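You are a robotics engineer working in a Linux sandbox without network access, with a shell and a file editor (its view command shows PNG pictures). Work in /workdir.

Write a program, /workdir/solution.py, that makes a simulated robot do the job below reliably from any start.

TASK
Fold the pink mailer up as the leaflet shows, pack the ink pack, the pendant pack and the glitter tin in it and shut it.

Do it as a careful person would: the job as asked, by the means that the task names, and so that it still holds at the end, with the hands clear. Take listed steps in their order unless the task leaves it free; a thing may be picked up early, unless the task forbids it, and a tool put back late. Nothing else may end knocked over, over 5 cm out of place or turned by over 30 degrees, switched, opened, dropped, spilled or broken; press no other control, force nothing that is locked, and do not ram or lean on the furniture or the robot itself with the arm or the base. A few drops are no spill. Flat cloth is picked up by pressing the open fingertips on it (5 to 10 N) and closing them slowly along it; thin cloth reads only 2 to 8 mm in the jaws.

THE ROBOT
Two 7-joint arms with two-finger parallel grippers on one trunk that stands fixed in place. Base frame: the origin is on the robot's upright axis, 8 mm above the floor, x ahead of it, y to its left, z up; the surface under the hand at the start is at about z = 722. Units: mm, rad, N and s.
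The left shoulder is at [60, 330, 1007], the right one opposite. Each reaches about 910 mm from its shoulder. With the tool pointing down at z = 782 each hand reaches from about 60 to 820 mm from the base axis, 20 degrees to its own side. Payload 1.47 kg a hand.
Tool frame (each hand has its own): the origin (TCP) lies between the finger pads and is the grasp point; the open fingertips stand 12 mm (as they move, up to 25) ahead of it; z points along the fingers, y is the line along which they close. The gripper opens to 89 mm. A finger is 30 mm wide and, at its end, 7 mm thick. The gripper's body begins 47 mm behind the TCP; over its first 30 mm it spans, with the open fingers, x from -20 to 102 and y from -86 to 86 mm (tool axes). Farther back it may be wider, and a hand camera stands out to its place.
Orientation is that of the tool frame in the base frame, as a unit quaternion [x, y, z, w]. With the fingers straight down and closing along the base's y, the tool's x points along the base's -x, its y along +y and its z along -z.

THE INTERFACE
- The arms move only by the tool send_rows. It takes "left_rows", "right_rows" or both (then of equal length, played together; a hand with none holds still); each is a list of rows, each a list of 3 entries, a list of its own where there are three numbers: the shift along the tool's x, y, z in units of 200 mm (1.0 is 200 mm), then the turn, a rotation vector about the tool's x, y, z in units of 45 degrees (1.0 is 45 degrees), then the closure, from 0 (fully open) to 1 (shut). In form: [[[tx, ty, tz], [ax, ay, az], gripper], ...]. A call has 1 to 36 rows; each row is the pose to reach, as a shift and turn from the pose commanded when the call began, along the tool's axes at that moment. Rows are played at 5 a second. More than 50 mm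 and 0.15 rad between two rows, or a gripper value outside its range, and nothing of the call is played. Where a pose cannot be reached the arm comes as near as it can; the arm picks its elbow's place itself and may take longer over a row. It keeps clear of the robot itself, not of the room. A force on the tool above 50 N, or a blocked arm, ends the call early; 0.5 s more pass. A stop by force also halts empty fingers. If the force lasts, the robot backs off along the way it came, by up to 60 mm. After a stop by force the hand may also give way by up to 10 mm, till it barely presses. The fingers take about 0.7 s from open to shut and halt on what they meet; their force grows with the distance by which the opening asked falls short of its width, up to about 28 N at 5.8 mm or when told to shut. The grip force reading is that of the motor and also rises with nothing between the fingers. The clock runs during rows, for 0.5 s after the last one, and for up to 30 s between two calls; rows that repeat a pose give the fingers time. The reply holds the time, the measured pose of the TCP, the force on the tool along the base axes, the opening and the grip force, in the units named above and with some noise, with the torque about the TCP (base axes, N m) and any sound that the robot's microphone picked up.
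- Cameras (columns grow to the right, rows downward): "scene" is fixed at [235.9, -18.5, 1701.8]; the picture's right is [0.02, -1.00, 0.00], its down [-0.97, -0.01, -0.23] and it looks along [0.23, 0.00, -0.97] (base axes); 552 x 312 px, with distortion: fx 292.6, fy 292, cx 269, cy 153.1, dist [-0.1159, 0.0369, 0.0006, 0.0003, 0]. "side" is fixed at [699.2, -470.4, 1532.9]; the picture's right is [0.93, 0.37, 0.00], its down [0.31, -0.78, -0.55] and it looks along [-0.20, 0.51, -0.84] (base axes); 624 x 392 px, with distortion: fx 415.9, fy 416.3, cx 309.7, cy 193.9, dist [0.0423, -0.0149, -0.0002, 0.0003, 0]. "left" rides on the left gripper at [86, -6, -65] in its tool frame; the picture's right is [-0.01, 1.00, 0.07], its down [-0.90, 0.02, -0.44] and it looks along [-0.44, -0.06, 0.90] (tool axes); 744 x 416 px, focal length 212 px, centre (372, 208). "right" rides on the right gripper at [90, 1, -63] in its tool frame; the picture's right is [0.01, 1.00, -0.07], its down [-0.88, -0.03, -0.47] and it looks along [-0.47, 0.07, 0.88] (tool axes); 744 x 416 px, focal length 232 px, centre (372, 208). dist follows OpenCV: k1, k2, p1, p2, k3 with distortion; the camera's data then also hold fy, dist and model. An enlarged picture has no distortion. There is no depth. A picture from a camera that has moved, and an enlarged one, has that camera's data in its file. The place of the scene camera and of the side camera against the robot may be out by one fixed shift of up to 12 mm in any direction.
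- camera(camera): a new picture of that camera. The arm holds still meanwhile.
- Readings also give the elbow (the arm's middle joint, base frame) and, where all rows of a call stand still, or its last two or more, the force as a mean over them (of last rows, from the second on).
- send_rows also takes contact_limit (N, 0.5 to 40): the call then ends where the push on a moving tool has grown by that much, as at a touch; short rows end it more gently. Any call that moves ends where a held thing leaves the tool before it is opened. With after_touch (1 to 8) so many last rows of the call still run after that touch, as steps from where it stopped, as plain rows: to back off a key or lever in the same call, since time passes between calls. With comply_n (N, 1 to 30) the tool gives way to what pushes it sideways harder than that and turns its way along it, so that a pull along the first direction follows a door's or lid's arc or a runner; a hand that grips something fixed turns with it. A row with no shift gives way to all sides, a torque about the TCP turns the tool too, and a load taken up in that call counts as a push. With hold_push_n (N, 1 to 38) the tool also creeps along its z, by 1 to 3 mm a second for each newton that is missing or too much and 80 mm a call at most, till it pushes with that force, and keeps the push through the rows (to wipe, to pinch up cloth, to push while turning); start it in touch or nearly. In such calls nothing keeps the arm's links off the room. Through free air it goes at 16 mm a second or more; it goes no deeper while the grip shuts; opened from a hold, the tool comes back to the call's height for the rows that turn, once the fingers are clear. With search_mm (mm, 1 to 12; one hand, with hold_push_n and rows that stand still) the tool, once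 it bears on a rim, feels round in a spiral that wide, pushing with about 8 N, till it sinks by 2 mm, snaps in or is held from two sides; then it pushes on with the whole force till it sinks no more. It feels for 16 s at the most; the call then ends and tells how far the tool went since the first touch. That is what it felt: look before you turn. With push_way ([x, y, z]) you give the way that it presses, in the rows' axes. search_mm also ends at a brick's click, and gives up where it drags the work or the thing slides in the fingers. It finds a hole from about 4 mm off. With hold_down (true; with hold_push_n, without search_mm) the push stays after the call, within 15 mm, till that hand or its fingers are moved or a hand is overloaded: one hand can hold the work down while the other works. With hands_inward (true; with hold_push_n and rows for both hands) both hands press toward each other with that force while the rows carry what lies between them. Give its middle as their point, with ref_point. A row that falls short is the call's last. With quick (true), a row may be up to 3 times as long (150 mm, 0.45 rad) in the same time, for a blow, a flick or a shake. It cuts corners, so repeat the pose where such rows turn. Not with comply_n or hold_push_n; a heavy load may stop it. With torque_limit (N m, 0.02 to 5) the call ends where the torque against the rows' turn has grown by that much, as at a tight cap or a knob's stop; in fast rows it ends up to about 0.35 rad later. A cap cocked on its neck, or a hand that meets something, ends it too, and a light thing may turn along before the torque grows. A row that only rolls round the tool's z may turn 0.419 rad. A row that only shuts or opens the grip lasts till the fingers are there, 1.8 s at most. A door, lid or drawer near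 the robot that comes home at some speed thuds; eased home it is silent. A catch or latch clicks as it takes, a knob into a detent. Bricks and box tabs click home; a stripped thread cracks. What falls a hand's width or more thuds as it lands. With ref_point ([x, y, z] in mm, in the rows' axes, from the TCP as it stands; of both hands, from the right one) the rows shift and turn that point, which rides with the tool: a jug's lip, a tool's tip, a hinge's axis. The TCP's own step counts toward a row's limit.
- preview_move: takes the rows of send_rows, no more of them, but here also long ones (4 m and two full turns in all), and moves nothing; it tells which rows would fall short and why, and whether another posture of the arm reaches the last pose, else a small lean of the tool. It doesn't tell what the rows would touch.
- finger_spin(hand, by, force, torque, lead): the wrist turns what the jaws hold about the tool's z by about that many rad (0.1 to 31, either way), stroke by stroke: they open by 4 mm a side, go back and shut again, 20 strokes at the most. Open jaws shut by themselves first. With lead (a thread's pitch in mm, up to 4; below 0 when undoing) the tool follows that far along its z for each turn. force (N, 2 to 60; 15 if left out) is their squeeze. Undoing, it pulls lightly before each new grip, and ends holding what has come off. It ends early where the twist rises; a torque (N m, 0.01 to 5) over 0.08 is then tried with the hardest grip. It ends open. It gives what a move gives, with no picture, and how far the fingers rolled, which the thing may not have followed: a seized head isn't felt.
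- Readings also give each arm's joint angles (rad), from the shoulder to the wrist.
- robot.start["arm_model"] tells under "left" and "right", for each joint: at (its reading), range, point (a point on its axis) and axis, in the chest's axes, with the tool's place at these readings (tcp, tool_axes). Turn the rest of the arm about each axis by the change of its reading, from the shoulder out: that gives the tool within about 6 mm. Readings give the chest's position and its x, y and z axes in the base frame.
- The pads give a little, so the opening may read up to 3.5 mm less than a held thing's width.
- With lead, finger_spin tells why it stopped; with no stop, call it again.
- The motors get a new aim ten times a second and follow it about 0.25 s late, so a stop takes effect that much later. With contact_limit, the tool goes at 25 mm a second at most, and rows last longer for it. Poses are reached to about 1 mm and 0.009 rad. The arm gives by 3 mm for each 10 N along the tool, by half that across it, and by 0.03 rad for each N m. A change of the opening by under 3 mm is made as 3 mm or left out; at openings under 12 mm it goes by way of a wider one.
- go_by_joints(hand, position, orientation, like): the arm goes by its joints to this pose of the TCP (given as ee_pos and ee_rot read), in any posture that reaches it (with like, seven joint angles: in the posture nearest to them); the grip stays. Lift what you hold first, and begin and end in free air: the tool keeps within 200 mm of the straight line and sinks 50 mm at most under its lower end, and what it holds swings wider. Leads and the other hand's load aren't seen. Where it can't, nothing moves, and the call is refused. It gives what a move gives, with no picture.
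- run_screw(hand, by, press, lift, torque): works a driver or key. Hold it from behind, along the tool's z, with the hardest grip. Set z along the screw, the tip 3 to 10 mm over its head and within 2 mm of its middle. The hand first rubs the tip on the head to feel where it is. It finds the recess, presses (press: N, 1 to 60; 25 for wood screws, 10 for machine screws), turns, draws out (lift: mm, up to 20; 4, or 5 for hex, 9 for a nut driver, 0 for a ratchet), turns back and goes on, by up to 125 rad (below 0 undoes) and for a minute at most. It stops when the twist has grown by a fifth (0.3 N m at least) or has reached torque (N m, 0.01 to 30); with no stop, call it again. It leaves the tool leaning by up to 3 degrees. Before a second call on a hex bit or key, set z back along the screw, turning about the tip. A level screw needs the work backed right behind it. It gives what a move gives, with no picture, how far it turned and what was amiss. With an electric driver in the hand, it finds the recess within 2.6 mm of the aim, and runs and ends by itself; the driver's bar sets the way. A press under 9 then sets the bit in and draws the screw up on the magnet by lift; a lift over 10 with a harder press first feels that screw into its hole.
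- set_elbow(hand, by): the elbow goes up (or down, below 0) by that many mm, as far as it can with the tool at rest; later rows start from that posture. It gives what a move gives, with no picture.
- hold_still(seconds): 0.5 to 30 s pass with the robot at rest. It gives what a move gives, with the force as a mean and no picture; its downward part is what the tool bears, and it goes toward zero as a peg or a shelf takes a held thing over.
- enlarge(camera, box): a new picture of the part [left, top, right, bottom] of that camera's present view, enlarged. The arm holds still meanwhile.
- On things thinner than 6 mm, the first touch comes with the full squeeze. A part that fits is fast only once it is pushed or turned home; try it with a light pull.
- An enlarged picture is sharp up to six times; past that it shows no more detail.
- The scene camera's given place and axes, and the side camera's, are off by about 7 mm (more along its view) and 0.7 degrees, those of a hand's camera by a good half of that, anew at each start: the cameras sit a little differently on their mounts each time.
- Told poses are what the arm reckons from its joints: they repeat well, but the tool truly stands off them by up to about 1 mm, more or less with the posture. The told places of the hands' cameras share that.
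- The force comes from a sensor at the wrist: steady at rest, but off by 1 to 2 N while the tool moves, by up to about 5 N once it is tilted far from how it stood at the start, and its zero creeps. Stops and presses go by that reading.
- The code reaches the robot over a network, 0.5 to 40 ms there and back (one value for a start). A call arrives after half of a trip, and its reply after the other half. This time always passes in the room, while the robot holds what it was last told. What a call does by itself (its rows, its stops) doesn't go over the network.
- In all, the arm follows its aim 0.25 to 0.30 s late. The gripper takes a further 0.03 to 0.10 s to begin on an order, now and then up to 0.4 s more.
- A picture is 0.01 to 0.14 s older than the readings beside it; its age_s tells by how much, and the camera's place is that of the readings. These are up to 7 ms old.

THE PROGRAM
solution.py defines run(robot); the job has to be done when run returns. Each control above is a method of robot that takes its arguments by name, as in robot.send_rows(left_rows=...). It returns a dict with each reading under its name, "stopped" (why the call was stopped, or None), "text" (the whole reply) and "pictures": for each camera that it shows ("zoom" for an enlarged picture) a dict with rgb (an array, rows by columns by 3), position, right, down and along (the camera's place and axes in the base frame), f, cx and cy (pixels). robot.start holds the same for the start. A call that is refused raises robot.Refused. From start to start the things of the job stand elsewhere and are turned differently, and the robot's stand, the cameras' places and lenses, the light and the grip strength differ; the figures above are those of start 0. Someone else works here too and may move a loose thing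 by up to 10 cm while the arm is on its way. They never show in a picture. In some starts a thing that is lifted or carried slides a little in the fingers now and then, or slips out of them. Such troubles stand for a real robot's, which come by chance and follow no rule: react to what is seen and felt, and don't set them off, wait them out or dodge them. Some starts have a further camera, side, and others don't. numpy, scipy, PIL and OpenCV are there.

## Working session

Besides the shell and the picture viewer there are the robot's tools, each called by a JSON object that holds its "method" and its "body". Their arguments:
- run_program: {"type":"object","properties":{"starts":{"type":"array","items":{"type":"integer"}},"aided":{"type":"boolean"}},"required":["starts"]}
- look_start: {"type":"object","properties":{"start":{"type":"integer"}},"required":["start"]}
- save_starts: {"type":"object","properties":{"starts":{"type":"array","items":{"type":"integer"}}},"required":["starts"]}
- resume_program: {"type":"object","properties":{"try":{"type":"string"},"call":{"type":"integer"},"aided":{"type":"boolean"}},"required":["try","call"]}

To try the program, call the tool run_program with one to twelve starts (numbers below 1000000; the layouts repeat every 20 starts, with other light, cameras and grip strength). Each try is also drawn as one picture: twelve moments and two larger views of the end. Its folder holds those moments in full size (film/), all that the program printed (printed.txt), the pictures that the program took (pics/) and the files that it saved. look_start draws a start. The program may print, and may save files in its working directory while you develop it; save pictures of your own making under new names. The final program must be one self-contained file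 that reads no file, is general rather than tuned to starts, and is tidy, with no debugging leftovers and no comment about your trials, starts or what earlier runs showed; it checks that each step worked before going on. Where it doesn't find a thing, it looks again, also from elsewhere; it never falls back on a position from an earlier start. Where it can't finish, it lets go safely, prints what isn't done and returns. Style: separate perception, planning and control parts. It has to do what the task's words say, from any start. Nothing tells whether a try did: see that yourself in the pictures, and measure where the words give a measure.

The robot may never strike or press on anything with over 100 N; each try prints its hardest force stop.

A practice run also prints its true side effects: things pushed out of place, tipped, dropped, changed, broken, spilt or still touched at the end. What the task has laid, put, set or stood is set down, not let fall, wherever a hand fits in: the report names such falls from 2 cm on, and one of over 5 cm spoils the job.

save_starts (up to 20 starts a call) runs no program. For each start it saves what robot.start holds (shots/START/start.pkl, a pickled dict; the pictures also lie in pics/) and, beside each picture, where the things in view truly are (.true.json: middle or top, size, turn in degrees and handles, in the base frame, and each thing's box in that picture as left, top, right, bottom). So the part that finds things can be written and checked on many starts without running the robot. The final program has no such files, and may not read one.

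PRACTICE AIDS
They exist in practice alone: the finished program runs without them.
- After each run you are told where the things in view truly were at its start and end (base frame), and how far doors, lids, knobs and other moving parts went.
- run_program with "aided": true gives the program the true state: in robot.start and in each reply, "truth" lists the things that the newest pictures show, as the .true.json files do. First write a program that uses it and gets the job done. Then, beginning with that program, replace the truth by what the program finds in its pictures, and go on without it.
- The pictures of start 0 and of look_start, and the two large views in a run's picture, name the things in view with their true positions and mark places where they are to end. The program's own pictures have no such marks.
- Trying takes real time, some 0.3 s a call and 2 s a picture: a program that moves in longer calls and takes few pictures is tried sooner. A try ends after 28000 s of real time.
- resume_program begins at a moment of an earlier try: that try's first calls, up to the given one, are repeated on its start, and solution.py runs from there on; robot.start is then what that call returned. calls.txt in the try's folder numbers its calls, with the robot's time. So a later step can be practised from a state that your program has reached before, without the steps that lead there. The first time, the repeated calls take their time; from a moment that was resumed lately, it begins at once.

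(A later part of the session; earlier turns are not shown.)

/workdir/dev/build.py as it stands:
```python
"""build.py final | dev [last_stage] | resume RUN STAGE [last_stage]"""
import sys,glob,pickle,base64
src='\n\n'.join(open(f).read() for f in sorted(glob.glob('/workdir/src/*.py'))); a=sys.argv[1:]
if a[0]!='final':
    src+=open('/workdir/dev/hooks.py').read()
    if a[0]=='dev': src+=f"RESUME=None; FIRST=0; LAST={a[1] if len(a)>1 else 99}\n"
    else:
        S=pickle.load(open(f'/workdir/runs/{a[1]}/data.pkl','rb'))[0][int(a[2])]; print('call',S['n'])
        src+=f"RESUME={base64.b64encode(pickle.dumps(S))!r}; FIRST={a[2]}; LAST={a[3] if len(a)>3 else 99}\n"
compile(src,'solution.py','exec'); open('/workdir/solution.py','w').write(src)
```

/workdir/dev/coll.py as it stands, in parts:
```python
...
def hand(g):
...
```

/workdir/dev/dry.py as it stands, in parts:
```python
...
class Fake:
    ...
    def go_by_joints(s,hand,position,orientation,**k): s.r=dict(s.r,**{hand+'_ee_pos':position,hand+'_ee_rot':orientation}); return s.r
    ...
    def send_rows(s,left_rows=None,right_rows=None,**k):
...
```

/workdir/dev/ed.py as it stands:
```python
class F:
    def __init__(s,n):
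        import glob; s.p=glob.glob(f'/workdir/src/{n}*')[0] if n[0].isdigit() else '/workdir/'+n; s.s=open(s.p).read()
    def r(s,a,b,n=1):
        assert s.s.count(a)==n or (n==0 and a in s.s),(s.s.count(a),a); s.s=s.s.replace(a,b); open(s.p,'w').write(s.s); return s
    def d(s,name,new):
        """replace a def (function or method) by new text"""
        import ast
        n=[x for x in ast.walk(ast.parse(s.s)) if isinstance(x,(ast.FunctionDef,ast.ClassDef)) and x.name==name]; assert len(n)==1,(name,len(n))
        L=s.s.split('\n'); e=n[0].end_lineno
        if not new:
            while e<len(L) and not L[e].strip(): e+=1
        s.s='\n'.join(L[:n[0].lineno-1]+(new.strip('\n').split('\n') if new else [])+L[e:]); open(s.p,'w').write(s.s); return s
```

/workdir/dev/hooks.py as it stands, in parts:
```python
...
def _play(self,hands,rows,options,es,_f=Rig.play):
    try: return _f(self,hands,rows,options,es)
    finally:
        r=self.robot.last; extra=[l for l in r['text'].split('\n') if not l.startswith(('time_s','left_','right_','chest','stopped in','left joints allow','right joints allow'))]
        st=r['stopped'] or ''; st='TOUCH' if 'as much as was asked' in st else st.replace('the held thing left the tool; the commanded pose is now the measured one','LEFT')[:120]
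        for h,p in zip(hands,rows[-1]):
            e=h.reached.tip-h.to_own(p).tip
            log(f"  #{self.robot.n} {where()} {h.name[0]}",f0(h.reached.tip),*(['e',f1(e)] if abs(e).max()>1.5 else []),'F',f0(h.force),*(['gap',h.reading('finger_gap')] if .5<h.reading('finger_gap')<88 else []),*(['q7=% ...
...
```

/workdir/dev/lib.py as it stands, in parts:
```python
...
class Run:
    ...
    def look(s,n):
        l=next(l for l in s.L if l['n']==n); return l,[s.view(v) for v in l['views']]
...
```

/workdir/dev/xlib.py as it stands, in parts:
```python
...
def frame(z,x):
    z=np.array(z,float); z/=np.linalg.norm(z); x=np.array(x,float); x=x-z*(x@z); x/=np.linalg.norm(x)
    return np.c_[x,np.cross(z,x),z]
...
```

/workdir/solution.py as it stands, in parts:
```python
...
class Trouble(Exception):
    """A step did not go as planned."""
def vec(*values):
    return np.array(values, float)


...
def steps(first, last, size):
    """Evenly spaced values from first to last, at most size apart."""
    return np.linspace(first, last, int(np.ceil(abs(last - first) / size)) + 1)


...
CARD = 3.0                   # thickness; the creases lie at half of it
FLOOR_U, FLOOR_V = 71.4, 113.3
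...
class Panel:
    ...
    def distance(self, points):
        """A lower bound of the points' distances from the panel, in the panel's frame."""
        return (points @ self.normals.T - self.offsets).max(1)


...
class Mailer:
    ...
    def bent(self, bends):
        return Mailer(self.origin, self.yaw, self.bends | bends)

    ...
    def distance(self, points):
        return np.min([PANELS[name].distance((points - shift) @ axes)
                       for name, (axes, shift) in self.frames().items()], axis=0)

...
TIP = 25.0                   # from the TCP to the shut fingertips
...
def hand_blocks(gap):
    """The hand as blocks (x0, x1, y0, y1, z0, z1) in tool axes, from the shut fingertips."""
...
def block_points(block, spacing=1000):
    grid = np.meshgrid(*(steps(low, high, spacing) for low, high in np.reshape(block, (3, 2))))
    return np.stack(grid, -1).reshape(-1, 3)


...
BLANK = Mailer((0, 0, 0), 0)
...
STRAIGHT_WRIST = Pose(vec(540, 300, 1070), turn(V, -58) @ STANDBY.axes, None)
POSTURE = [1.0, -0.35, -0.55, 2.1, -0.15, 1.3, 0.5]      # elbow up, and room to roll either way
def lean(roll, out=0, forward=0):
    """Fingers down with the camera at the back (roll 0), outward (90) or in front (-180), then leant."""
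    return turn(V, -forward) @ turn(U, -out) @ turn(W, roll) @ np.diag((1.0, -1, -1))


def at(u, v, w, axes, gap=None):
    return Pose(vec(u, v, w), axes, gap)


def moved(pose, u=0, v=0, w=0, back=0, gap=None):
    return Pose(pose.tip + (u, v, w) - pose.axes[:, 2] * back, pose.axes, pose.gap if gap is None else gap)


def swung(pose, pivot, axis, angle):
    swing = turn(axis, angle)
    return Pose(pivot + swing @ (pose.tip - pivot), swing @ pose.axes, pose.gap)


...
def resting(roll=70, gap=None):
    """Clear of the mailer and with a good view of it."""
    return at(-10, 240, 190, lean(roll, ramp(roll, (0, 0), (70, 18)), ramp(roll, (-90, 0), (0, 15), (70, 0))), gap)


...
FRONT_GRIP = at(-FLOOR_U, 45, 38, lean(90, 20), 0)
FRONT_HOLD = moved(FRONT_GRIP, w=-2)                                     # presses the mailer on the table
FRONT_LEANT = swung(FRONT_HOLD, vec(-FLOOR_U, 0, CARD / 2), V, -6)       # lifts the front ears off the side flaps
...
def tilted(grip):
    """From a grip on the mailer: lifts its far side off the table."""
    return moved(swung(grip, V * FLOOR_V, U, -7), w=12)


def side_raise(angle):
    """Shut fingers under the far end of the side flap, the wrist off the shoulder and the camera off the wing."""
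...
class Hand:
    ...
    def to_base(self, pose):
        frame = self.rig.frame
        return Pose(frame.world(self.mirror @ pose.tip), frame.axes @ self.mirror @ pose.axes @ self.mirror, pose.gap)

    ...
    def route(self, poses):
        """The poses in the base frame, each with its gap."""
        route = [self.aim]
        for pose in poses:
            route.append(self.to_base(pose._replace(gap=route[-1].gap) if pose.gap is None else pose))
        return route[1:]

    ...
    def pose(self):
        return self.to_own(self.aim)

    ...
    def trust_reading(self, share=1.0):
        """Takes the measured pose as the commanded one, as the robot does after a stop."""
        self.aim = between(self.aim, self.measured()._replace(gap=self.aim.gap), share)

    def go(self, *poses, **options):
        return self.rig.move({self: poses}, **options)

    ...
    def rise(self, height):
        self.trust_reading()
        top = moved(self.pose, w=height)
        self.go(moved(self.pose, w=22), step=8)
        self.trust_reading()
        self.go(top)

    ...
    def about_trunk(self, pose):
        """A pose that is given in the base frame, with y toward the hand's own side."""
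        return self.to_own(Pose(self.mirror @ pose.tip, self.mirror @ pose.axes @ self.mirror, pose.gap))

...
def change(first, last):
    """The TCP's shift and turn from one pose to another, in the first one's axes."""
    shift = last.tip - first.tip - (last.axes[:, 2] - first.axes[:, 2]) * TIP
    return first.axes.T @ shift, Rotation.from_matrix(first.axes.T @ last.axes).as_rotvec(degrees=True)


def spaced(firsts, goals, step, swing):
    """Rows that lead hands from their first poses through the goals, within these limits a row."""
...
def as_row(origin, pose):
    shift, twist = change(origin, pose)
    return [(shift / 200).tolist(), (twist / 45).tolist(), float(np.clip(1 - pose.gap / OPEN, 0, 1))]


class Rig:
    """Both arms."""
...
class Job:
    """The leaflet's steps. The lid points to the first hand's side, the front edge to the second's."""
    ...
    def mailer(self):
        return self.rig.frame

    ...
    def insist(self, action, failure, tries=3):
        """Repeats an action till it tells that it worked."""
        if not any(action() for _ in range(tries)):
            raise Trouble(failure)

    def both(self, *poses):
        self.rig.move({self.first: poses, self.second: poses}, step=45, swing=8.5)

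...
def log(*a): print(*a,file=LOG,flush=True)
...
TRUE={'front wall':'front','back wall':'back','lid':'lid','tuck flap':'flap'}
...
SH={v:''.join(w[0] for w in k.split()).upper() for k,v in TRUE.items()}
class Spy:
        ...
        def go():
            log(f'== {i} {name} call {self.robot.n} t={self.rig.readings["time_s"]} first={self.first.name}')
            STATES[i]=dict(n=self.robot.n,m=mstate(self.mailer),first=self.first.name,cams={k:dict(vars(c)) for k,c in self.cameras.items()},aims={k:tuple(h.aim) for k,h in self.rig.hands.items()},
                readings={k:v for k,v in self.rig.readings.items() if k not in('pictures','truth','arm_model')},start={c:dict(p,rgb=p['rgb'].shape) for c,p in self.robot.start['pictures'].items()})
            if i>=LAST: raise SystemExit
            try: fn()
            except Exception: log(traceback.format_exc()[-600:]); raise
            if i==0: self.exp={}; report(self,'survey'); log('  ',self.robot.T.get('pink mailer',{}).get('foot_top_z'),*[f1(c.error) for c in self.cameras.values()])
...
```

```bash
cd /workdir; python3 dev/build.py resume 051_start66 5 6; cat >> solution.py <<'EOF'
def crease_side(self, hand):
    helper=hand.other; under=side_raise(12)
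    def tr(tag):
        self.robot.T.clear(); self.robot.camera(camera=hand.name); T=self.robot.T
        log('   T',tag,*[f"{SH[TRUE[k]]}={t['now']}" for k,t in T.items() if k in TRUE and (k.startswith(hand.name) or k in('front wall','back wall')) and 'wing' not in k])
    hand.go(at(15, 295, 90, lean(0, 20, -20), 0))
    helper.go(tilted(FRONT_LEANT), step=5, swing=1.5)
    hand.go(moved(under, v=35), under)
    helper.go(FRONT_LEANT, step=5, swing=1.5); tr(12)
    A=list(steps(15,95,4))
    for i in range(0,21,3):
        hand.go(*(side_raise(a) for a in A[i:i+3])); tr(A[i+2])
    hand.go(*(side_raise(angle) for angle in steps(88, 28, 10))); tr('back')
    hand.go(moved(side_raise(28), v=30, w=15),resting(0)); tr('rest')
    raise SystemExit
Job.crease_side=crease_side
EOF
```

```text
call 152
```

{"method": "resume_program", "body": {"try": "051_start66", "call": 152, "aided": true}}

```text
start 66: the program ran to its end; ended at 224 s after 23 calls; force stops 0; side effects: gift mailer front is still touched; picture: runs/052_start66/film.png
truly, at the start (base frame, mm): pink mailer middle [397.0, 66.0, 737.0], turned -90.0 degrees; ink pack middle [738.0, -178.0, 745.0], turned 104.0 degrees; pink mailer inside top [401.0, 66.0, 739.0], turned -90.0 degrees; pendant pack middle [557.0, 277.0, 745.0], turned 175.0 degrees; glitter tin middle [688.0, 272.0, 744.0], turned -73.0 degrees; pink mailer left inner wall middle [397.0, 287.0, 737.0], turned to 0.0 degrees (shut 90.0, open 0.0); pink mailer left wall top middle [397.0, 250.0, 737.0], turned to 0.0 degrees (shut 90.0, open 0.0); pink mailer left outer wall middle [397.0, 213.0, 737.0], turned to 0.0 degrees (shut 90.0, open 0.0); pink mailer left back ear middle [502.0, 208.0, 737.0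], turned to 0.0 degrees (shut 90.0, open 0.0); pink mailer left front ear middle [293.0, 208.0, 737.0], turned to -0.0 degrees (shut 90.0, open 0.0); pink mailer right outer wall middle [397.0, -82.0, 737.0], turned to 0.0 degrees (shut 90.0, open 0.0); pink mailer right wall top middle [397.0, -119.0, 737.0], turned to 0.0 degrees (shut 90.0, open 0.0); pink mailer right front ear middle [293.0, -77.0, 737.0], turned to -0.0 degrees (shut 90.0, open 0.0); pink mailer right inner wall middle [397.0, -156.0, 737.0], turned to 0.0 degrees (shut 90.0, open 0.0); pink mailer right back ear middle [502.0, -77.0, 737.0], turned to 0.0 degrees (shut 90.0, open 0.0); pink mailer left lid wing middle [609.0, 193.0, 737.0], turned to 0.0 degrees (shut 90.0, open 0.0)
truly, at the end (base frame, mm): pink mailer middle [405.0, 65.0, 738.0], turned -89.0 degrees; ink pack middle [738.0, -178.0, 745.0], turned 104.0 degrees; pink mailer inside top [409.0, 65.0, 739.0], turned -89.0 degrees; pendant pack middle [557.0, 277.0, 745.0], turned 175.0 degrees; glitter tin middle [688.0, 272.0, 744.0], turned -73.0 degrees; pink mailer front wall middle [330.0, 64.0, 771.0], turned to 83.8 degrees (shut 90.0, open 0.0); pink mailer right front ear middle [364.0, -48.0, 774.0], turned to 86.0 degrees (shut 90.0, open 0.0); pink mailer right outer wall middle [407.0, -83.0, 738.0], turned to 0.2 degrees (shut 90.0, open 0.0); pink mailer left inner wall middle [402.0, 257.0, 809.0], turned to 5.8 degrees (shut 90.0, open 0.0); pink mailer right back ear middle [467.0, -46.0, 782.0], turned to 87.2 degrees (shut 90.0, open 0.0); pink mailer right wall top middle [407.0, -120.0, 738.0], turned to 0.2 degrees (shut 90.0, open 0.0); pink mailer left front ear middle [360.0, 176.0, 774.0], turned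 to 85.9 degrees (shut 90.0, open 0.0); pink mailer back wall middle [494.0, 66.0, 767.0], turned to 58.5 degrees (shut 90.0, open 0.0); pink mailer left wall top middle [402.0, 237.0, 778.0], turned to 17.8 degrees (shut 90.0, open 0.0); pink mailer right inner wall middle [408.0, -157.0, 738.0], turned to 0.1 degrees (shut 90.0, open 0.0); pink mailer left outer wall middle [403.0, 206.0, 757.0], turned to 33.9 degrees (shut 90.0, open 0.0)
truly, parts that move: pink mailer left inner wall turns from 90 (shut) to 0 (open) degrees: 0 at the start, 0 to 18.3 on the way, 5.8 at the end; pink mailer left wall top turns from 90 (shut) to 0 (open) degrees: 0 at the start, -0.2 to 38.2 on the way, 17.8 at the end; pink mailer left outer wall turns from 90 (shut) to 0 (open) degrees: 0 at the start, 0 to 77.1 on the way, 33.9 at the end; pink mailer left back ear turns from 90 (shut) to 0 (open) degrees: 0 at the start, -9.8 to 165 on the way, 84 at the end; pink mailer left front ear turns from 90 (shut) to 0 (open) degrees: -0 at the start, -13.8 to 169.5 on the way, 85.9 at the end; pink mailer right outer wall turns from 90 (shut) to 0 (open) degrees: 0 at the start, 0 to 6.3 on the way, 0.2 at the end; pink mailer right wall top turns from 90 (shut) to 0 (open) degrees: 0 at the start, 0 to 0.2 on the way, 0.2 at the end; pink mailer right front ear turns from 90 (shut) to 0 (open) degrees: -0 at the start, -13.8 to 169.7 on the way, 86 at the end
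```

```bash
cd /workdir; cat runs/052_start66/log.txt | cut -c1-140
```

```text
== 5 raising the side walls call 152 t=203.6 first=right
  #153 crease_side l 15,295,90 F -0,0,-0 oF -2,3,7  
  #154 crease_side r -74,50,56 F -1,-0,0 gap 2.9  
  #155 crease_side l 14,256,10 F -0,0,0  
  #156 crease_side r -75,46,37 F -1,3,6 gap 2.9  
   T 12 FW=83.9 LIW=1.5 LWT=1.6 LOW=2.9 LBE=84.0 LFE=85.9 BW=57.9
  #158 crease_side l 12,246,28 e 2.3,5.0,1.0 F 3,8,1 oF -4,9,9  
   T 23.0 FW=84.2 LIW=12.9 LWT=13.0 LOW=0.0 LBE=84.0 LFE=85.9 BW=57.9
  #160 crease_side l 10,230,56 e 0.5,2.2,1.3 F 0,5,2 oF -2,6,4  
   T 35.0 FW=84.0 LIW=18.3 LWT=28.2 LOW=3.5 LBE=84.0 LFE=85.8 BW=58.0
  #162 crease_side l 2,209,77 F 0,2,-0  
   T 47.0 LIW=16.9 FW=83.9 LWT=36.9 LOW=15.6 LBE=84.0 LFE=85.8
  #164 crease_side l -6,185,95 F 0,2,0  
   T 59.0 LIW=16.0 FW=83.9 LWT=36.6 LOW=30.2 LFE=85.8 LBE=84.0
  #166 crease_side l -14,160,106 F 1,2,0 oF -1,3,3  
   T 71.0 LIW=15.6 FW=83.9 LWT=38.2 LOW=43.5 LFE=85.8 LBE=84.0
  #168 crease_side l -21,134,113 F -0,2,1  
   T 83.0 LIW=13.5 FW=83.9 LWT=34.2 LFE=85.8 LOW=60.8 LBE=84.0
  #170 crease_side l -20,107,113 F 0,1,1  
   T 95.0 LIW=12.0 FW=83.9 LWT=31.3 LFE=87.5 LOW=77.1 LBE=84.0
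  #172 crease_side l 10,236,39 F -0,1,0  
   T back FW=83.8 LIW=5.8 LWT=17.8 LOW=34.2 LBE=84.0 LFE=85.9 BW=58.3
  #174 crease_side l -10,240,190 F -0,0,-0 oF -1,1,4  
   T rest FW=83.8 LIW=5.8 LFE=85.9 BW=58.5 LWT=17.8 LOW=33.9
```

```bash
cd /workdir; cat > /tmp/p.py <<'EOF'
exec(open('/workdir/dev/ed.py').read())
j=F('50')
j.d('crease_side','''
    def crease_side(self, hand):
        helper, wall = hand.other, f"{hand.name} outer"

        def attempt():
            hand.go(at(15, 295, 90, lean(0, 20, -20), 0))
            helper.go(tilted(FRONT_HOLD), step=5, swing=1.5)
            hand.go(moved(UNDER_FLAP, v=45), UNDER_FLAP)
            self.rig.move({helper: [FRONT_HOLD], hand: [side_raise(20)]}, 4, 1.5)
            hand.go(*(side_raise(angle) for angle in steps(24, 95, 4)))
            hand.go(*(side_raise(angle) for angle in steps(88, 28, 10)), moved(side_raise(28), v=30, w=15),
                    resting(0))
            return self.look({wall: 41})[wall] > 25
        self.insist(attempt, "a side wall does not take a crease")
''')
j.r('''        hand.rise(70)
        self.both(resting())
''','''        hand.rise(70)
        self.rig.move({hand: [resting()], carrier: [moved(carrier.pose, v=70, w=120)]})
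''')
p=F('30')
p.r('''FRONT_HOLD = moved(FRONT_GRIP, w=-2)                                     # presses the mailer on the table
FRONT_LEANT = swung(FRONT_HOLD, vec(-FLOOR_U, 0, CARD / 2), V, -6)       # lifts the front ears off the side flaps
''','''FRONT_HOLD = moved(FRONT_GRIP, w=-2)      # presses the mailer on the table
''')
p.r('''def inner_finger_at(''','''UNDER_FLAP = moved(side_raise(20), w=-11)     # so far in that the flap's edge can't catch on the fingertips


def inner_finger_at(''')
c=F('40')
c.d('move','''
    def move(self, paths, step=40, swing=8, remedies=4, **options):
        """Leads hands through equally many poses each; tells whether a touch ended that early."""
        hands, remedies, jolted = list(paths), list(range(remedies)), False
        rows = list(zip(*(hand.route(poses) for hand, poses in paths.items())))
        while rows:
            rows, stopped_before = spaced([hand.aim for hand in hands], rows, step, swing), self.readings["stopped"]
            played, stop, short = self.play(hands, rows[:self.ROWS], options)
            if "held thing left" in stop:      # springy card does that; the steps check their grips
                played -= not stopped_before
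            elif stop and "contact_limit" in options:
                return True
            elif stop and not jolted:          # card that snaps past an edge jolts the hand once
                played, step, swing, jolted = played - 1, min(step, 2), 1, True
            elif stop or (short and not remedies):
                raise Trouble(stop or short[0])
            elif short:
                self.hands[short[1]].make_room(remedies.pop(0), "at its end" in short[0])
                played -= 1
            rows = rows[played:]
        return False
''')
c.d('play','''
    def play(self, hands, rows, options):
        """Sends one call; tells in which row it ended, what stopped it and which hand fell short."""
        gaps = [hand.aim.gap for hand in hands]
        reply = self.readings = self.robot.send_rows(**options, **{
            f"{hand.name}_rows": [as_row(hand.aim, row[i]) for row in rows] for i, hand in enumerate(hands)})
        self.clicks += reply["text"].partition("heard")[2].count("click")
        stop = reply["stopped"] or ""
        short = re.search(r"(left|right) hand out of reach.*", reply["text"])
        row = re.search(r"row (\\d+)", stop or (short[0] if short else ""))
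        played = min(int(row[1]), len(rows)) if row else len(rows)
        for hand, poses, gap in zip(hands, zip(*rows[:played]), gaps):
            hand.aim = poses[-1]
            if "hold_push_n" in options or max(pose.gap for pose in poses) > gap + 1:
                hand.trust_reading()
            elif np.linalg.norm(hand.force) < 3:
                hand.trust_reading(0.5)
        for hand in self.hands.values():
            if stop or (short and short[1] == hand.name):
                hand.trust_reading()
        return played, stop, short
''')
c.d('take_posture','''
    def take_posture(self, pose):
        """Goes near the pose by the joints, in the posture for which all moves are planned, if the arm can."""
        for shift in (0, 40, -40):
            goal = self.to_base(moved(pose, u=shift, w=abs(shift)))
            with suppress(self.rig.robot.Refused):
                self.rig.readings = self.rig.robot.go_by_joints(
                    hand=self.name, position=(goal.tip - goal.axes[:, 2] * TIP).tolist(),
                    orientation=Rotation.from_matrix(goal.axes).as_quat().tolist(), like=POSTURE)
                self.trust_reading()
                return
        self.go(pose, remedies=0)

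    def make_room(self, attempt, joint_at_end):
        """Changes the arms' postures after a pose was out of reach, in another way at each attempt."""
        here = self.pose
        if attempt == 0 and joint_at_end and is_free_above(here, BLANK.bent(self.rig.frame.bends), self.mirror):
            above = moved(here, w=OVER_ALL - here.tip[2])
            with suppress(Trouble):
                self.go(above, remedies=0)
                self.take_posture(above)
                self.go(above, remedies=0)
            self.go(here, step=25, remedies=0)
        else:
            hand, shift = ((self, 250), (self.other, 250), (self, -90), (self, 250))[attempt]
            with suppress(self.rig.robot.Refused):
                self.rig.readings = self.rig.robot.set_elbow(hand=hand.name, by=shift)
''')
p.r('''LOOKOUTS = (''','''OVER_ALL = 330               # from here an arm can swing round without meeting the upright lid
LOOKOUTS = (''')
p.r('''def overreach(''','''def is_free_above(pose, mailer, mirror):
    """Whether the hand touches no card and can rise from there."""
    points = np.vstack([block_points(block, 8) for block in hand_blocks(pose.gap)]) @ pose.axes.T + pose.tip
    return all(mailer.distance((points + W * rise) @ mirror).min() > 5 for rise in steps(0, 300, 20))


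def overreach(''')
h=F('dev/hooks.py')
h.r("def _play(self,hands,rows,options,es,_f=Rig.play):\n    try: return _f(self,hands,rows,options,es)","def _play(self,hands,rows,options,_f=Rig.play):\n    try: return _f(self,hands,rows,options)")
EOF
python3 /tmp/p.py; cat > /tmp/t.py <<'EOF'
exec(open('/workdir/dev/lib.py').read())
for a in (12,16,18,20,22,24): print(a,side_raise(a).tip)
print(UNDER_FLAP.tip)
EOF
python3 /tmp/t.py
python3 dev/build.py resume 051_start66 5 6; cat >> solution.py <<'EOF'
_mv=Rig.move
def mv(self,paths,*a,**k):
    r=_mv(self,paths,*a,**k); self.robot.T.clear(); self.robot.camera(camera='scene'); T=self.robot.T
    log('   T',*[f"{SH[TRUE[k]]}={t['now']}"+(f"@{t['centre'][2]-self.frame.origin[2]:.0f}" if 'inner' in k else '') for k,t in T.items() if k in TRUE and 'wall' in k]); return r
Rig.move=mv
EOF
```

```text
12 [ 14.1 255.3  11. ]
16 [ 10.24 246.61  11.  ]
18 [  9.74 244.6   14.81]
20 [  9.74 243.29  19.88]
22 [  9.74 241.81  24.86]
24 [  9.74 240.14  29.74]
[  9.74 243.29   8.88]
call 152
```

{"method": "resume_program", "body": {"try": "051_start66", "call": 152, "aided": true}}

```text
start 66: the program ran to its end; ended at 247 s after 48 calls; force stops 0; side effects: gift mailer front is still touched; picture: runs/053_start66/film.png
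truly, at the start (base frame, mm): pink mailer middle [397.0, 66.0, 737.0], turned -90.0 degrees; ink pack middle [738.0, -178.0, 745.0], turned 104.0 degrees; pink mailer inside top [401.0, 66.0, 739.0], turned -90.0 degrees; pendant pack middle [557.0, 277.0, 745.0], turned 175.0 degrees; glitter tin middle [688.0, 272.0, 744.0], turned -73.0 degrees; pink mailer left inner wall middle [397.0, 287.0, 737.0], turned to 0.0 degrees (shut 90.0, open 0.0); pink mailer left wall top middle [397.0, 250.0, 737.0], turned to 0.0 degrees (shut 90.0, open 0.0); pink mailer left outer wall middle [397.0, 213.0, 737.0], turned to 0.0 degrees (shut 90.0, open 0.0); pink mailer left back ear middle [502.0, 208.0, 737.0], turned to 0.0 degrees (shut 90.0, open 0.0); pink mailer left front ear middle [293.0, 208.0, 737.0], turned to -0.0 degrees (shut 90.0, open 0.0); pink mailer right outer wall middle [397.0, -82.0, 737.0], turned to 0.0 degrees (shut 90.0, open 0.0); pink mailer right wall top middle [397.0, -119.0, 737.0], turned to 0.0 degrees (shut 90.0, open 0.0); pink mailer right front ear middle [293.0, -77.0, 737.0], turned to -0.0 degrees (shut 90.0, open 0.0); pink mailer right inner wall middle [397.0, -156.0, 737.0], turned to 0.0 degrees (shut 90.0, open 0.0); pink mailer right back ear middle [502.0, -77.0, 737.0], turned to 0.0 degrees (shut 90.0, open 0.0); pink mailer left lid wing middle [609.0, 193.0, 737.0], turned to 0.0 degrees (shut 90.0, open 0.0)
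truly, at the end (base frame, mm): pink mailer middle [407.0, 69.0, 738.0], turned -88.0 degrees; ink pack middle [738.0, -178.0, 745.0], turned 104.0 degrees; pink mailer inside top [411.0, 69.0, 739.0], turned -88.0 degrees; pendant pack middle [557.0, 277.0, 745.0], turned 175.0 degrees; glitter tin middle [688.0, 272.0, 744.0], turned -73.0 degrees; pink mailer front wall middle [335.0, 66.0, 771.0], turned to 89.8 degrees (shut 90.0, open 0.0); pink mailer left front ear middle [364.0, 179.0, 770.0], turned to 86.2 degrees (shut 90.0, open 0.0); pink mailer left outer wall middle [403.0, 208.0, 759.0], turned to 39.2 degrees (shut 90.0, open 0.0); pink mailer left wall top middle [402.0, 237.0, 783.0], turned to 1.2 degrees (shut 90.0, open 0.0); pink mailer left back ear middle [464.0, 184.0, 782.0], turned to 83.9 degrees (shut 90.0, open 0.0); pink mailer right inner wall middle [413.0, -126.0, 809.0], turned to 1.4 degrees (shut 90.0, open 0.0); pink mailer left inner wall middle [401.0, 265.0, 807.0], turned to 1.2 degrees (shut 90.0, open 0.0); pink mailer right front ear middle [371.0, -45.0, 770.0], turned to 86.4 degrees (shut 90.0, open 0.0); pink mailer back wall middle [496.0, 71.0, 767.0], turned to 58.8 degrees (shut 90.0, open 0.0); pink mailer right wall top middle [412.0, -99.0, 784.0], turned to 1.3 degrees (shut 90.0, open 0.0); pink mailer right outer wall middle [411.0, -71.0, 760.0], turned to 40.7 degrees (shut 90.0, open 0.0)
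truly, parts that move: pink mailer left inner wall turns from 90 (shut) to 0 (open) degrees: 0 at the start, 0 to 5.8 on the way, 1.2 at the end; pink mailer left wall top turns from 90 (shut) to 0 (open) degrees: 0 at the start, -0.1 to 6.4 on the way, 1.2 at the end; pink mailer left outer wall turns from 90 (shut) to 0 (open) degrees: 0 at the start, 0 to 90.1 on the way, 39.2 at the end; pink mailer left back ear turns from 90 (shut) to 0 (open) degrees: 0 at the start, 0 to 91.1 on the way, 83.9 at the end; pink mailer left front ear turns from 90 (shut) to 0 (open) degrees: -0 at the start, -0 to 89.8 on the way, 86.2 at the end; pink mailer right outer wall turns from 90 (shut) to 0 (open) degrees: 0 at the start, 0 to 90.4 on the way, 40.7 at the end; pink mailer right wall top turns from 90 (shut) to 0 (open) degrees: 0 at the start, 0 to 7.4 on the way, 1.3 at the end; pink mailer right front ear turns from 90 (shut) to 0 (open) degrees: -0 at the start, -0 to 90 on the way, 86.4 at the end
```

```bash
cd /workdir; cat $(ls -d runs/05*_start66 | tail -1)/log.txt | cut -c1-130 | grep -A1 "crease_side" | grep -v "^--"
```

```text
  #153 crease_side l 15,294,90 F -0,0,-0 oF -2,3,7  
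   T FW=90.1 ROW=0.0 LIW=0.1@3 RWT=-0.0 LWT=-0.1 BW=57.6 LOW=0.0 RIW=0.0@3
  #155 crease_side r -71,50,56 F -0,0,-0 gap 2.9  
   T FW=85.9 LIW=0.1@48 ROW=6.6 LWT=-0.1 RWT=0.1 BW=57.7 LOW=0.0 RIW=0.1@7
  #157 crease_side l 9,244,9 F 0,0,0  
   T LIW=0.1@48 FW=85.6 LWT=-0.1 LOW=0.0 ROW=6.9 RWT=0.1 BW=57.7
  #159 crease_side r -71,45,37 F 0,1,3 gap 2.9  
  #159 crease_side l 10,244,20 F 0,1,-0  
   T LIW=5.8@34 FW=90.0 LWT=6.4 LOW=12.3 ROW=0.7 RWT=0.1 BW=57.9
  #161 crease_side l -20,106,114 F 0,1,-0 oF -1,1,4  
   T LIW=5.5@110 FW=90.3 LWT=6.2 LOW=90.1 ROW=0.6 RWT=0.1 BW=57.9
  #163 crease_side l -10,240,190 F -0,0,-0 oF 0,-0,3  
   T FW=90.2 ROW=0.5 LIW=1.3@74 RWT=0.1 BW=58.3 LWT=1.3 RIW=0.1@4 LOW=40.2
#167 LOOK crease_side c0.87 405,66,735 1.1 err 1.5,1.1 0.1 BW=60/58 LOW=42/40
  #168 raise_side_walls l -60,170,140 F 0,0,-0  
  #186 crease_side r 15,295,90 F -0,0,0 oF -3,1,8  
   T FW=90.0 LOW=39.2 LWT=1.2 RIW=0.1@3 LIW=1.2@72 RWT=0.1 BW=58.4 ROW=0.1
  #188 crease_side l -72,50,56 F 0,-0,0 gap 2.9  
   T FW=85.8 RIW=0.1@46 LOW=39.2 LWT=1.2 RWT=0.1 LIW=1.2@67 BW=58.6 ROW=0.1
  #190 crease_side r 10,243,8 F 0,1,-0  
   T RIW=0.2@45 FW=86.2 RWT=0.2 ROW=-0.0 LOW=39.2 LWT=1.2 LIW=1.2@67
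  #192 crease_side l -71,45,39 e 0.6,-0.4,2.8 F -3,2,9 gap 3.1  
  #192 crease_side r 10,243,20 F -0,1,-1 oF -3,2,9  
   T RIW=6.3@35 FW=90.0 RWT=7.0 ROW=13.0 LOW=39.2 LWT=1.2 LIW=1.2@72
  #194 crease_side r -21,107,113 F 1,2,-1 oF -2,2,8  
   T RIW=6.1@110 FW=90.0 RWT=7.4 ROW=90.4 LOW=39.2 LWT=1.2 LIW=1.2@72
  #196 crease_side r -11,240,190 F -0,0,-0 oF -1,1,6  
   T FW=89.8 LOW=39.2 LWT=1.2 RIW=1.4@74 LIW=1.2@72 BW=58.8 RWT=1.3 ROW=40.7
#200 LOOK crease_side c0.86 408,70,735 1.9 err 0.9,1.1 -0.1 BW=62/59 ROW=42/41
== 6 locking the first side wall call 200 t=246.8 first=right
```

```bash
cd /workdir; sed -i 's/UNDER_FLAP = moved(side_raise(20), w=-11)     #/UNDER_FLAP = moved(side_raise(20), w=-9)      #/' src/30_planning.py; python3 dev/build.py resume 051_start64 10; sed -i 's/self.rig.move({hand: \[resting()\], carrier: .*/self.both(resting())/' solution.py; grep -c "moved(carrier.pose" solution.py
```

```text
call 407
0
```

{"method": "resume_program", "body": {"try": "051_start64", "call": 407, "aided": true}}

```text
start 64: the program ran to its end; ended at 586 s after 45 calls; force stops 0; side effects: none; picture: runs/054_start64/film.png
truly, at the start (base frame, mm): pink mailer middle [388.0, 39.0, 727.0], turned -99.0 degrees; ink pack middle [688.0, -196.0, 735.0], turned -159.0 degrees; pink mailer inside top [392.0, 39.0, 729.0], turned -99.0 degrees; pendant pack middle [757.0, 174.0, 734.0], turned -101.0 degrees; glitter tin middle [656.0, 224.0, 734.0], turned -130.0 degrees; pink mailer right back ear middle [468.0, -118.0, 727.0], turned to 0.0 degrees (shut 90.0, open 0.0); pink mailer right wall top middle [359.0, -143.0, 727.0], turned to 0.0 degrees (shut 90.0, open 0.0); pink mailer right outer wall middle [365.0, -106.0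, 727.0], turned to 0.0 degrees (shut 90.0, open 0.0); pink mailer right inner wall middle [353.0, -179.0, 727.0], turned to 0.0 degrees (shut 90.0, open 0.0); pink mailer left wall top middle [418.0, 222.0, 727.0], turned to 0.0 degrees (shut 90.0, open 0.0); pink mailer left inner wall middle [424.0, 258.0, 727.0], turned to 0.0 degrees (shut 90.0, open 0.0); pink mailer right lid wing middle [576.0, -121.0, 727.0], turned to 0.0 degrees (shut 90.0, open 0.0); pink mailer left outer wall middle [412.0, 185.0, 727.0], turned to 0.0 degrees (shut 90.0, open 0.0); pink mailer left front ear middle [309.0, 197.0, 727.0], turned to -0.0 degrees (shut 90.0, open 0.0); pink mailer back wall middle [493.0, 22.0, 727.0], turned to -0.0 degrees (shut 90.0, open 0.0); pink mailer right front ear middle [263.0, -84.0, 727.0], turned to -0.0 degrees (shut 90.0, open 0.0)
truly, at the end (base frame, mm): pink mailer middle [436.0, 27.0, 727.0], turned -93.0 degrees; ink pack middle [430.0, -11.0, 738.0], turned 177.0 degrees; pink mailer inside top [440.0, 27.0, 729.0], turned -93.0 degrees; pendant pack middle [468.0, 57.0, 737.0], turned -93.0 degrees; glitter tin middle [408.0, 64.0, 737.0], turned -163.0 degrees; pink mailer right wall top middle [430.0, -83.0, 796.0], turned to 86.8 degrees (shut 90.0, open 0.0); pink mailer left wall top middle [442.0, 137.0, 796.0], turned to 90.1 degrees (shut 90.0, open 0.0); pink mailer right outer wall middle [430.0, -87.0, 762.0], turned to 89.6 degrees (shut 90.0, open 0.0); pink mailer right front ear middle [391.0, -81.0, 761.0], turned to 89.6 degrees (shut 90.0, open 0.0); pink mailer right inner wall middle [430.0, -79.0, 762.0], turned to 92.6 degrees (shut 90.0, open 0.0); pink mailer right lid wing middle [430.0, -71.0, 768.0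], turned to 99.7 degrees (shut 90.0, open 0.0); pink mailer right back ear middle [469.0, -85.0, 760.0], turned to 89.6 degrees (shut 90.0, open 0.0); pink mailer left outer wall middle [442.0, 140.0, 762.0], turned to 89.6 degrees (shut 90.0, open 0.0); pink mailer left lid wing middle [441.0, 126.0, 768.0], turned to 97.2 degrees (shut 90.0, open 0.0); pink mailer left front ear middle [403.0, 139.0, 761.0], turned to 89.6 degrees (shut 90.0, open 0.0); pink mailer left inner wall middle [442.0, 133.0, 762.0], turned to 89.2 degrees (shut 90.0, open 0.0)
truly, parts that move: pink mailer right back ear turns from 90 (shut) to 0 (open) degrees: 0 at the start, -11.9 to 164.2 on the way, 89.6 at the end; pink mailer right wall top turns from 90 (shut) to 0 (open) degrees: 0 at the start, 0 to 88.8 on the way, 86.8 at the end; pink mailer right outer wall turns from 90 (shut) to 0 (open) degrees: 0 at the start, 0 to 90.4 on the way, 89.6 at the end; pink mailer right inner wall turns from 90 (shut) to 0 (open) degrees: 0 at the start, 0 to 109.5 on the way, 92.6 at the end; pink mailer left wall top turns from 90 (shut) to 0 (open) degrees: 0 at the start, -0.2 to 91.1 on the way, 90.1 at the end; pink mailer left inner wall turns from 90 (shut) to 0 (open) degrees: 0 at the start, 0 to 109.5 on the way, 89.2 at the end; pink mailer right lid wing turns from 90 (shut) to 0 (open) degrees: 0 at the start, 0 to 168 on the way, 99.7 at the end; pink mailer left outer wall turns from 90 (shut) to 0 (open) degrees: 0 at the start, 0 to 90.4 on the way, 89.6 at the end
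Stopped while shutting the lid: right hand out of reach, approached as far as the arm can: row 1 (row 1: joint 6, 7 at its end (1 is at the shoulder); short by 7.0 mm and 0.07 rad).
Not done: shutting the lid
```

```bash
cd /workdir; d=$(ls -d runs/05*_start64 | tail -1); tail -12 $d/log.txt | cut -c1-170; tail -8 $d/q.txt | awk '{print $1,$2,$10,$11,$12,$13,$14,$15,$16}'
```

```text
<run_path>.Trouble: right hand out of reach, approached as far as the arm can: row 1 (row 1: joint 6, 7 at its end (1 is at the shoulder); short by 7.0 mm and 0.07 rad)

  #440  l -16,184,176 F 0,0,1  
  #441  l -17,215,282 F 0,0,1  
  #442  r -17,215,165 F 1,0,0 gap 27.7 q7=175 el 192,-120,1172  
  #443  r -31,254,220 e 6.6,-20.8,-35.2 F 1,1,0 gap 27.7 q7=176 el 181,-151,1212  right hand out of reach, approached as far as the arm can: row 6 (row 6: joint 6, 7 at i
  #444  r -31,255,222 e -0.0,0.8,-107.7 F 1,1,0 gap 27.7 q7=175 el 180,-152,1213  right hand out of reach, approached as far as the arm can: row 1 (row 1: joint 6, 7 at i
  #445  r -32,255,220 F 1,1,0 gap 27.7 q7=176 el 181,-151,1212  
  #446  r -32,258,225 e 5.5,-16.6,-30.7 F 1,0,0 gap 27.7 q7=175 el 180,-153,1214  right hand out of reach, approached as far as the arm can: row 1 (row 1: joint 6, 7 at i
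  #448  r -32,259,228 e 5.1,-15.7,-27.6 F 1,1,0 gap 27.7 q7=175 el 181,-155,1215  right hand out of reach, approached as far as the arm can: row 1 (row 1: joint 6, 7 at i
  #450  r -33,260,228 e 4.7,-14.6,-27.2 F 1,0,0 gap 27.7 q7=175 el 181,-155,1215  right hand out of reach, approached as far as the arm can: row 1 (row 1: joint 6, 7 at i
  #452  r -34,261,229 e 3.9,-13.9,-26.3 F 1,0,0 gap 27.7 q7=175 el 179,-157,1218  right hand out of reach, approached as far as the arm can: row 1 (row 1: joint 6, 7 at i
445 0.553 0.841 -1.822 2.386 -1.834 -1.651 3.065 
446 0.553 0.836 -1.838 2.382 -1.845 -1.656 3.058 
447 0.553 0.838 -1.838 2.382 -1.843 -1.656 3.06 
448 0.552 0.829 -1.836 2.375 -1.852 -1.663 3.054 
449 0.553 0.831 -1.838 2.375 -1.85 -1.663 3.056 
450 0.553 0.829 -1.84 2.374 -1.854 -1.665 3.056 
451 0.553 0.829 -1.84 2.374 -1.854 -1.665 3.056 
452 0.553 0.815 -1.845 2.375 -1.862 -1.655 3.058 
```

```bash
cd /workdir; d=runs/054_start64; grep "#43[0-9]" $d/log.txt | grep " r " | cut -c1-200; grep "^43" $d/q.txt | awk '{print $1,$2,$10,$11,$12,$13,$14,$15,$16}'; grep "^ *43[0-9]" $d/calls.txt | cut -c1-100; python3 - <<'EOF'
import pickle,numpy as np
st=pickle.load(open('/workdir/shots/0/start.pkl','rb')); m=st['arm_model']['right']
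for k,v in m.items(): print(k,np.round(v,2).tolist())
EOF
cat dev/flips.py; cd dev; python3 flips.py 051
```

```text
  #430 shut_lid r -19,203,155 e -9.5,-36.7,-35.5 F 1,1,0 gap 15.6 q7=175 el 133,-365,1293  right hand out of reach, approached as far as the arm can: row 6 (row 6: joint 7 at its end (1 is at the shou
  #431 shut_lid r -19,204,238 e 0.5,0.7,-91.7 F 1,0,0 gap 15.6 q7=176 el 158,-144,1217  right hand out of reach, approached as far as the arm can: row 3 (row 3: joint 6, 7 at its end (1 is at the shou
  #432 shut_lid r -20,204,155 F 1,1,0 gap 15.6  
  #433 shut_lid r -17,215,165 e -6.8,-25.2,-25.3 F 1,0,0 gap 15.6 q7=176 el 188,-127,1183  right hand out of reach, approached as far as the arm can: row 2 (row 2: joint 7 at its end (1 is at the shou
  #435 shut_lid r -17,216,165 e -6.8,-24.1,-25.0 F 1,0,0 gap 15.6 q7=175 el 192,-120,1171  right hand out of reach, approached as far as the arm can: row 1 (row 1: joint 6, 7 at its end (1 is at the s
  #437 shut_lid r -17,215,165 e -6.7,-24.6,-24.9 F 1,1,0 gap 15.6 q7=175 el 192,-120,1171  right hand out of reach, approached as far as the arm can: row 1 (row 1: joint 6, 7 at its end (1 is at the s
  #439 shut_lid r -17,215,165 e -6.7,-24.7,-24.9 F 1,0,0 gap 15.6 q7=175 el 192,-120,1171  right hand out of reach, approached as far as the arm can: row 1 (row 1: joint 6, 7 at its end (1 is at the s
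430 shut_lid -0.822 0.112 0.613 2.498 -2.009 -0.756 3.049
431 shut_lid 1.332 0.815 -1.82 2.419 -1.681 -1.651 3.065
432 shut_lid 1.155 0.546 -1.466 2.545 -1.646 -1.293 2.843
433 shut_lid 1.23 0.941 -1.655 2.421 -1.641 -1.6 3.065
434 shut_lid 1.229 0.939 -1.655 2.423 -1.641 -1.6 3.063
435 shut_lid 1.222 0.993 -1.665 2.424 -1.616 -1.651 3.058
436 shut_lid 1.222 0.991 -1.665 2.423 -1.616 -1.651 3.058
437 shut_lid 1.222 0.991 -1.665 2.423 -1.616 -1.651 3.058
438 shut_lid 1.222 0.991 -1.665 2.423 -1.616 -1.651 3.058
439 shut_lid 1.222 0.991 -1.665 2.423 -1.616 -1.651 3.058
430 562.2 s send_rows
431 565.4 s send_rows
432 566.7 s send_rows
433 567.7 s send_rows
434 569.0 s set_elbow
435 569.7 s send_rows
436 570.6 s set_elbow
437 571.3 s send_rows
438 572.2 s set_elbow
439 572.9 s send_rows
at [1.15, -0.42, -0.67, 2.2, -0.27, 1.29, -2.54]
range [[-3.05, 3.05], [-2.02, 2.06], [-3.05, 3.05], [-0.05, 3.16], [-3.05, 3.05], [-1.66, 3.11], [-3.05, 3.05]]
point [[60.0, -330.0, 0.0], [60.0, -330.0, 0.0], [10.6, -439.2, 267.3], [55.8, -418.5, 284.2], [356.8, -239.2, 260.8], [356.8, -239.2, 260.8], [419.6, -196.7, 163.7]]
axis [[0.0, 0.0, 1.0], [-0.91, 0.41, 0.0], [-0.17, -0.37, 0.91], [-0.48, 0.84, 0.25], [0.8, 0.54, -0.28], [-0.56, 0.83, -0.0], [-0.0, -0.0, -1.0]]
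import glob,sys,numpy as np
for f in sorted(glob.glob(f'/workdir/runs/{sys.argv[1]}*/q.txt')):
    last=np.ones(2); out=[]; lo=[]
    for l in open(f):
        w=l.split(); q=np.degrees(np.array(w[-14:],float)).reshape(2,7); s=np.sign(q[:,5])
        for k in np.flatnonzero(s!=last): out.append(f"{w[0]} {w[1]} {'lr'[k]} {q[k].round().astype(int)}")
        last=s; lo.append((abs(q[:,5]).min().round(),w[0],w[1]))
    print(f[14:25],*out,min(lo),sep=' | ')
051_start58 | 19 pin r [ 42  28   7 131  18   0 154] | 47 raise_front_wall r [ 45  23   3 132  19   1 154] | 162 crease_side r [ 16  11  45 151  43  -8 119] | 164 crease_side r [ 58  12   0 147  28   0 135] | 165 crease_side r [ 61  12  -2 147  27   0 136] | 187 crease_side r [129 -31 -82 167  31 -33  10] | 188 crease_side r [ 40 -33   0 154 -16  51  64] | 208 finish_roll r [ 60  32   0 111 150 -36 -81] | 251 find_things r [ 17 -33 -21 151 -69   6  59] | 269 pick_up r [ 25   9  -1 156  48  -1 -45] | 271 pick_up r [ 39   1 -21 159  20   4 -22] | (np.float64(0.0), '164', 'crease_side')
051_start60 | 19 pin r [  7  25  36 143  24   0 115] | 20 pin r [  8  25  35 142  24   1 115] | 21 pin r [  7  25  36 143  24  -1 115] | 46 raise_front_wall r [  6  23  38 144  25   0 115] | 114 fold_back_ear r [-64  52  81 161  45 -25  29] | 177 crease_side r [-97  24 131 159 120   5 -87] | 178 crease_side r [-65  41 119 140 126 -68 -86] | 196 start_roll r [-99  26 131 160 116   5 -84] | 224 seat_inner_wall l [ 79  15 -30 158  42 -15  -1] | 231 lock_second_side l [110  18 -62 155  52   3 -10] | 299 bring_alongside l [ 41   8 -14 161  37  -5 -18] | 301 bring_alongside l [ 132    9 -105  162   36    6  -16] | 312 pick_up l [ 88   4 -65 163  18   0  -4] | 316 pick_up l [108   4 -86 163  16   1  -2] | 429 shut_lid r [-77  85  63 157 -35  -8  51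] | 438 shut_lid r [-111   97   46  162  -54   13   27] | (np.float64(0.0), '19', 'pin')
051_start61 | 223 seat_inner_wall l [ 98  20 -49 155  39  -8   8] | 230 lock_second_side l [114  19 -67 154  41   5   5] | (np.float64(2.0), '55', 'push_front_wall')
051_start62 | 221 seat_inner_wall r [ 99  19 -72 157 -34  -8  65] | 228 lock_second_side r [ 94   6 -67 155 -33   5  58] | 396 shut_lid l [ 109  -85 -115  150  -42   -8   61] | 405 shut_lid l [  78 -100 -130  157  -62    8   39] | (np.float64(2.0), '203', 'seat_inner_wall')
051_start63 | 57 push_front_wall l [-38  -9  92 164 -36  -1  95] | 58 push_front_wall l [  1   9  34 150 -56   8  92] | 205 seat_inner_wall l [ 88  16 -62 151 -82   0 116] | 206 seat_inner_wall l [ 91  12 -65 151 -84   4 117] | 223 seat_inner_wall r [101  25 -49 148  52  -3   1] | 230 lock_second_side r [111  26 -63 147  47  10   3] | 410 shut_lid l [  89  -96 -124  158  -30   -4   15] | 412 shut_lid l [  66  -92 -124  160  -31   17   14] | (np.float64(0.0), '205', 'seat_inner_wall')
051_start64 | 111 fold_back_ear r [-60  43  58 150 -52  -1 119] | 112 fold_back_ear r [ 26  17   7 141 -17   5 128] | 113 fold_back_ear r [-41  30  48 161 -32 -25 105] | 114 fold_back_ear r [-96  43 113 156 -39  39 130] | 151 crease_side r [-36  12  81 162   1  -9 139] | 156 crease_side r [-16  13  62 154   9   4 134] | 217 finish_roll l [ 75   7 -50 158 -37  -1  56] | 218 pinch_side_wall l [ 77   6 -52 158 -39   2  57] | 220 seat_inner_wall l [ 98  23 -74 159 -46 -17  70] | 227 lock_second_side l [ 84   5 -61 157 -47   2  63] | 417 shut_lid r [ -73   93   59  142 -105   -3  115] | 424 shut_lid r [ -83  111   50  140 -133    1  108] | 426 shut_lid r [ -85   89   45  144 -128  -18  108] | (np.float64(0.0), '425', 'shut_lid')
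051_start65 | 226 seat_inner_wall r [-70 -24  90 161 -61 -14  90] | 233 lock_second_side r [-31  -7  54 163 -39   4  62] | 410 shut_lid l [ 131  -67 -127  146  -64  -33   94] | 425 shut_lid l [ 89 -49 -65 140 -33  58 119] | (np.float64(1.0), '206', 'seat_inner_wall')
051_start66 | (np.float64(1.0), '205', 'seat_inner_wall')Traceback (most recent call last):
  File "<stdin>", line 3, in <module>
    return _wrapfunc(a, 'round', decimals=decimals, out=out)
    return _wrapit(obj, method, *args, **kwds)
    result = getattr(arr, method)(*args, **kwds)
numpy._core._exceptions._UFuncOutputCastingError: Cannot cast ufunc 'multiply' output from dtype('float64') to dtype('bool') with casting rule 'same_kind'
```

```bash
cd /workdir; cat > /tmp/p.py <<'EOF'
exec(open('/workdir/dev/ed.py').read())
c=F('40')
c.r('''            above = moved(here, w=OVER_ALL - here.tip[2])
            with suppress(Trouble):
                self.go(above, remedies=0)
                self.take_posture(above)
                self.go(above, remedies=0)
            self.go(here, step=25, remedies=0)
''','''            self.take_posture(self.about_trunk(STRAIGHT_WRIST))
            self.go(moved(resting(0), w=120), moved(here, w=OVER_LID - here.tip[2]), here, remedies=0)
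''')
F('30').r("OVER_ALL = 330               # from here an arm can swing round without meeting the upright lid","OVER_LID = 290")
EOF
python3 /tmp/p.py;  python3 dev/build.py resume 051_start64 10; sed -i 's/self.rig.move({hand: \[resting()\], carrier: .*/self.both(resting())/' solution.py
```

```text
call 407
```

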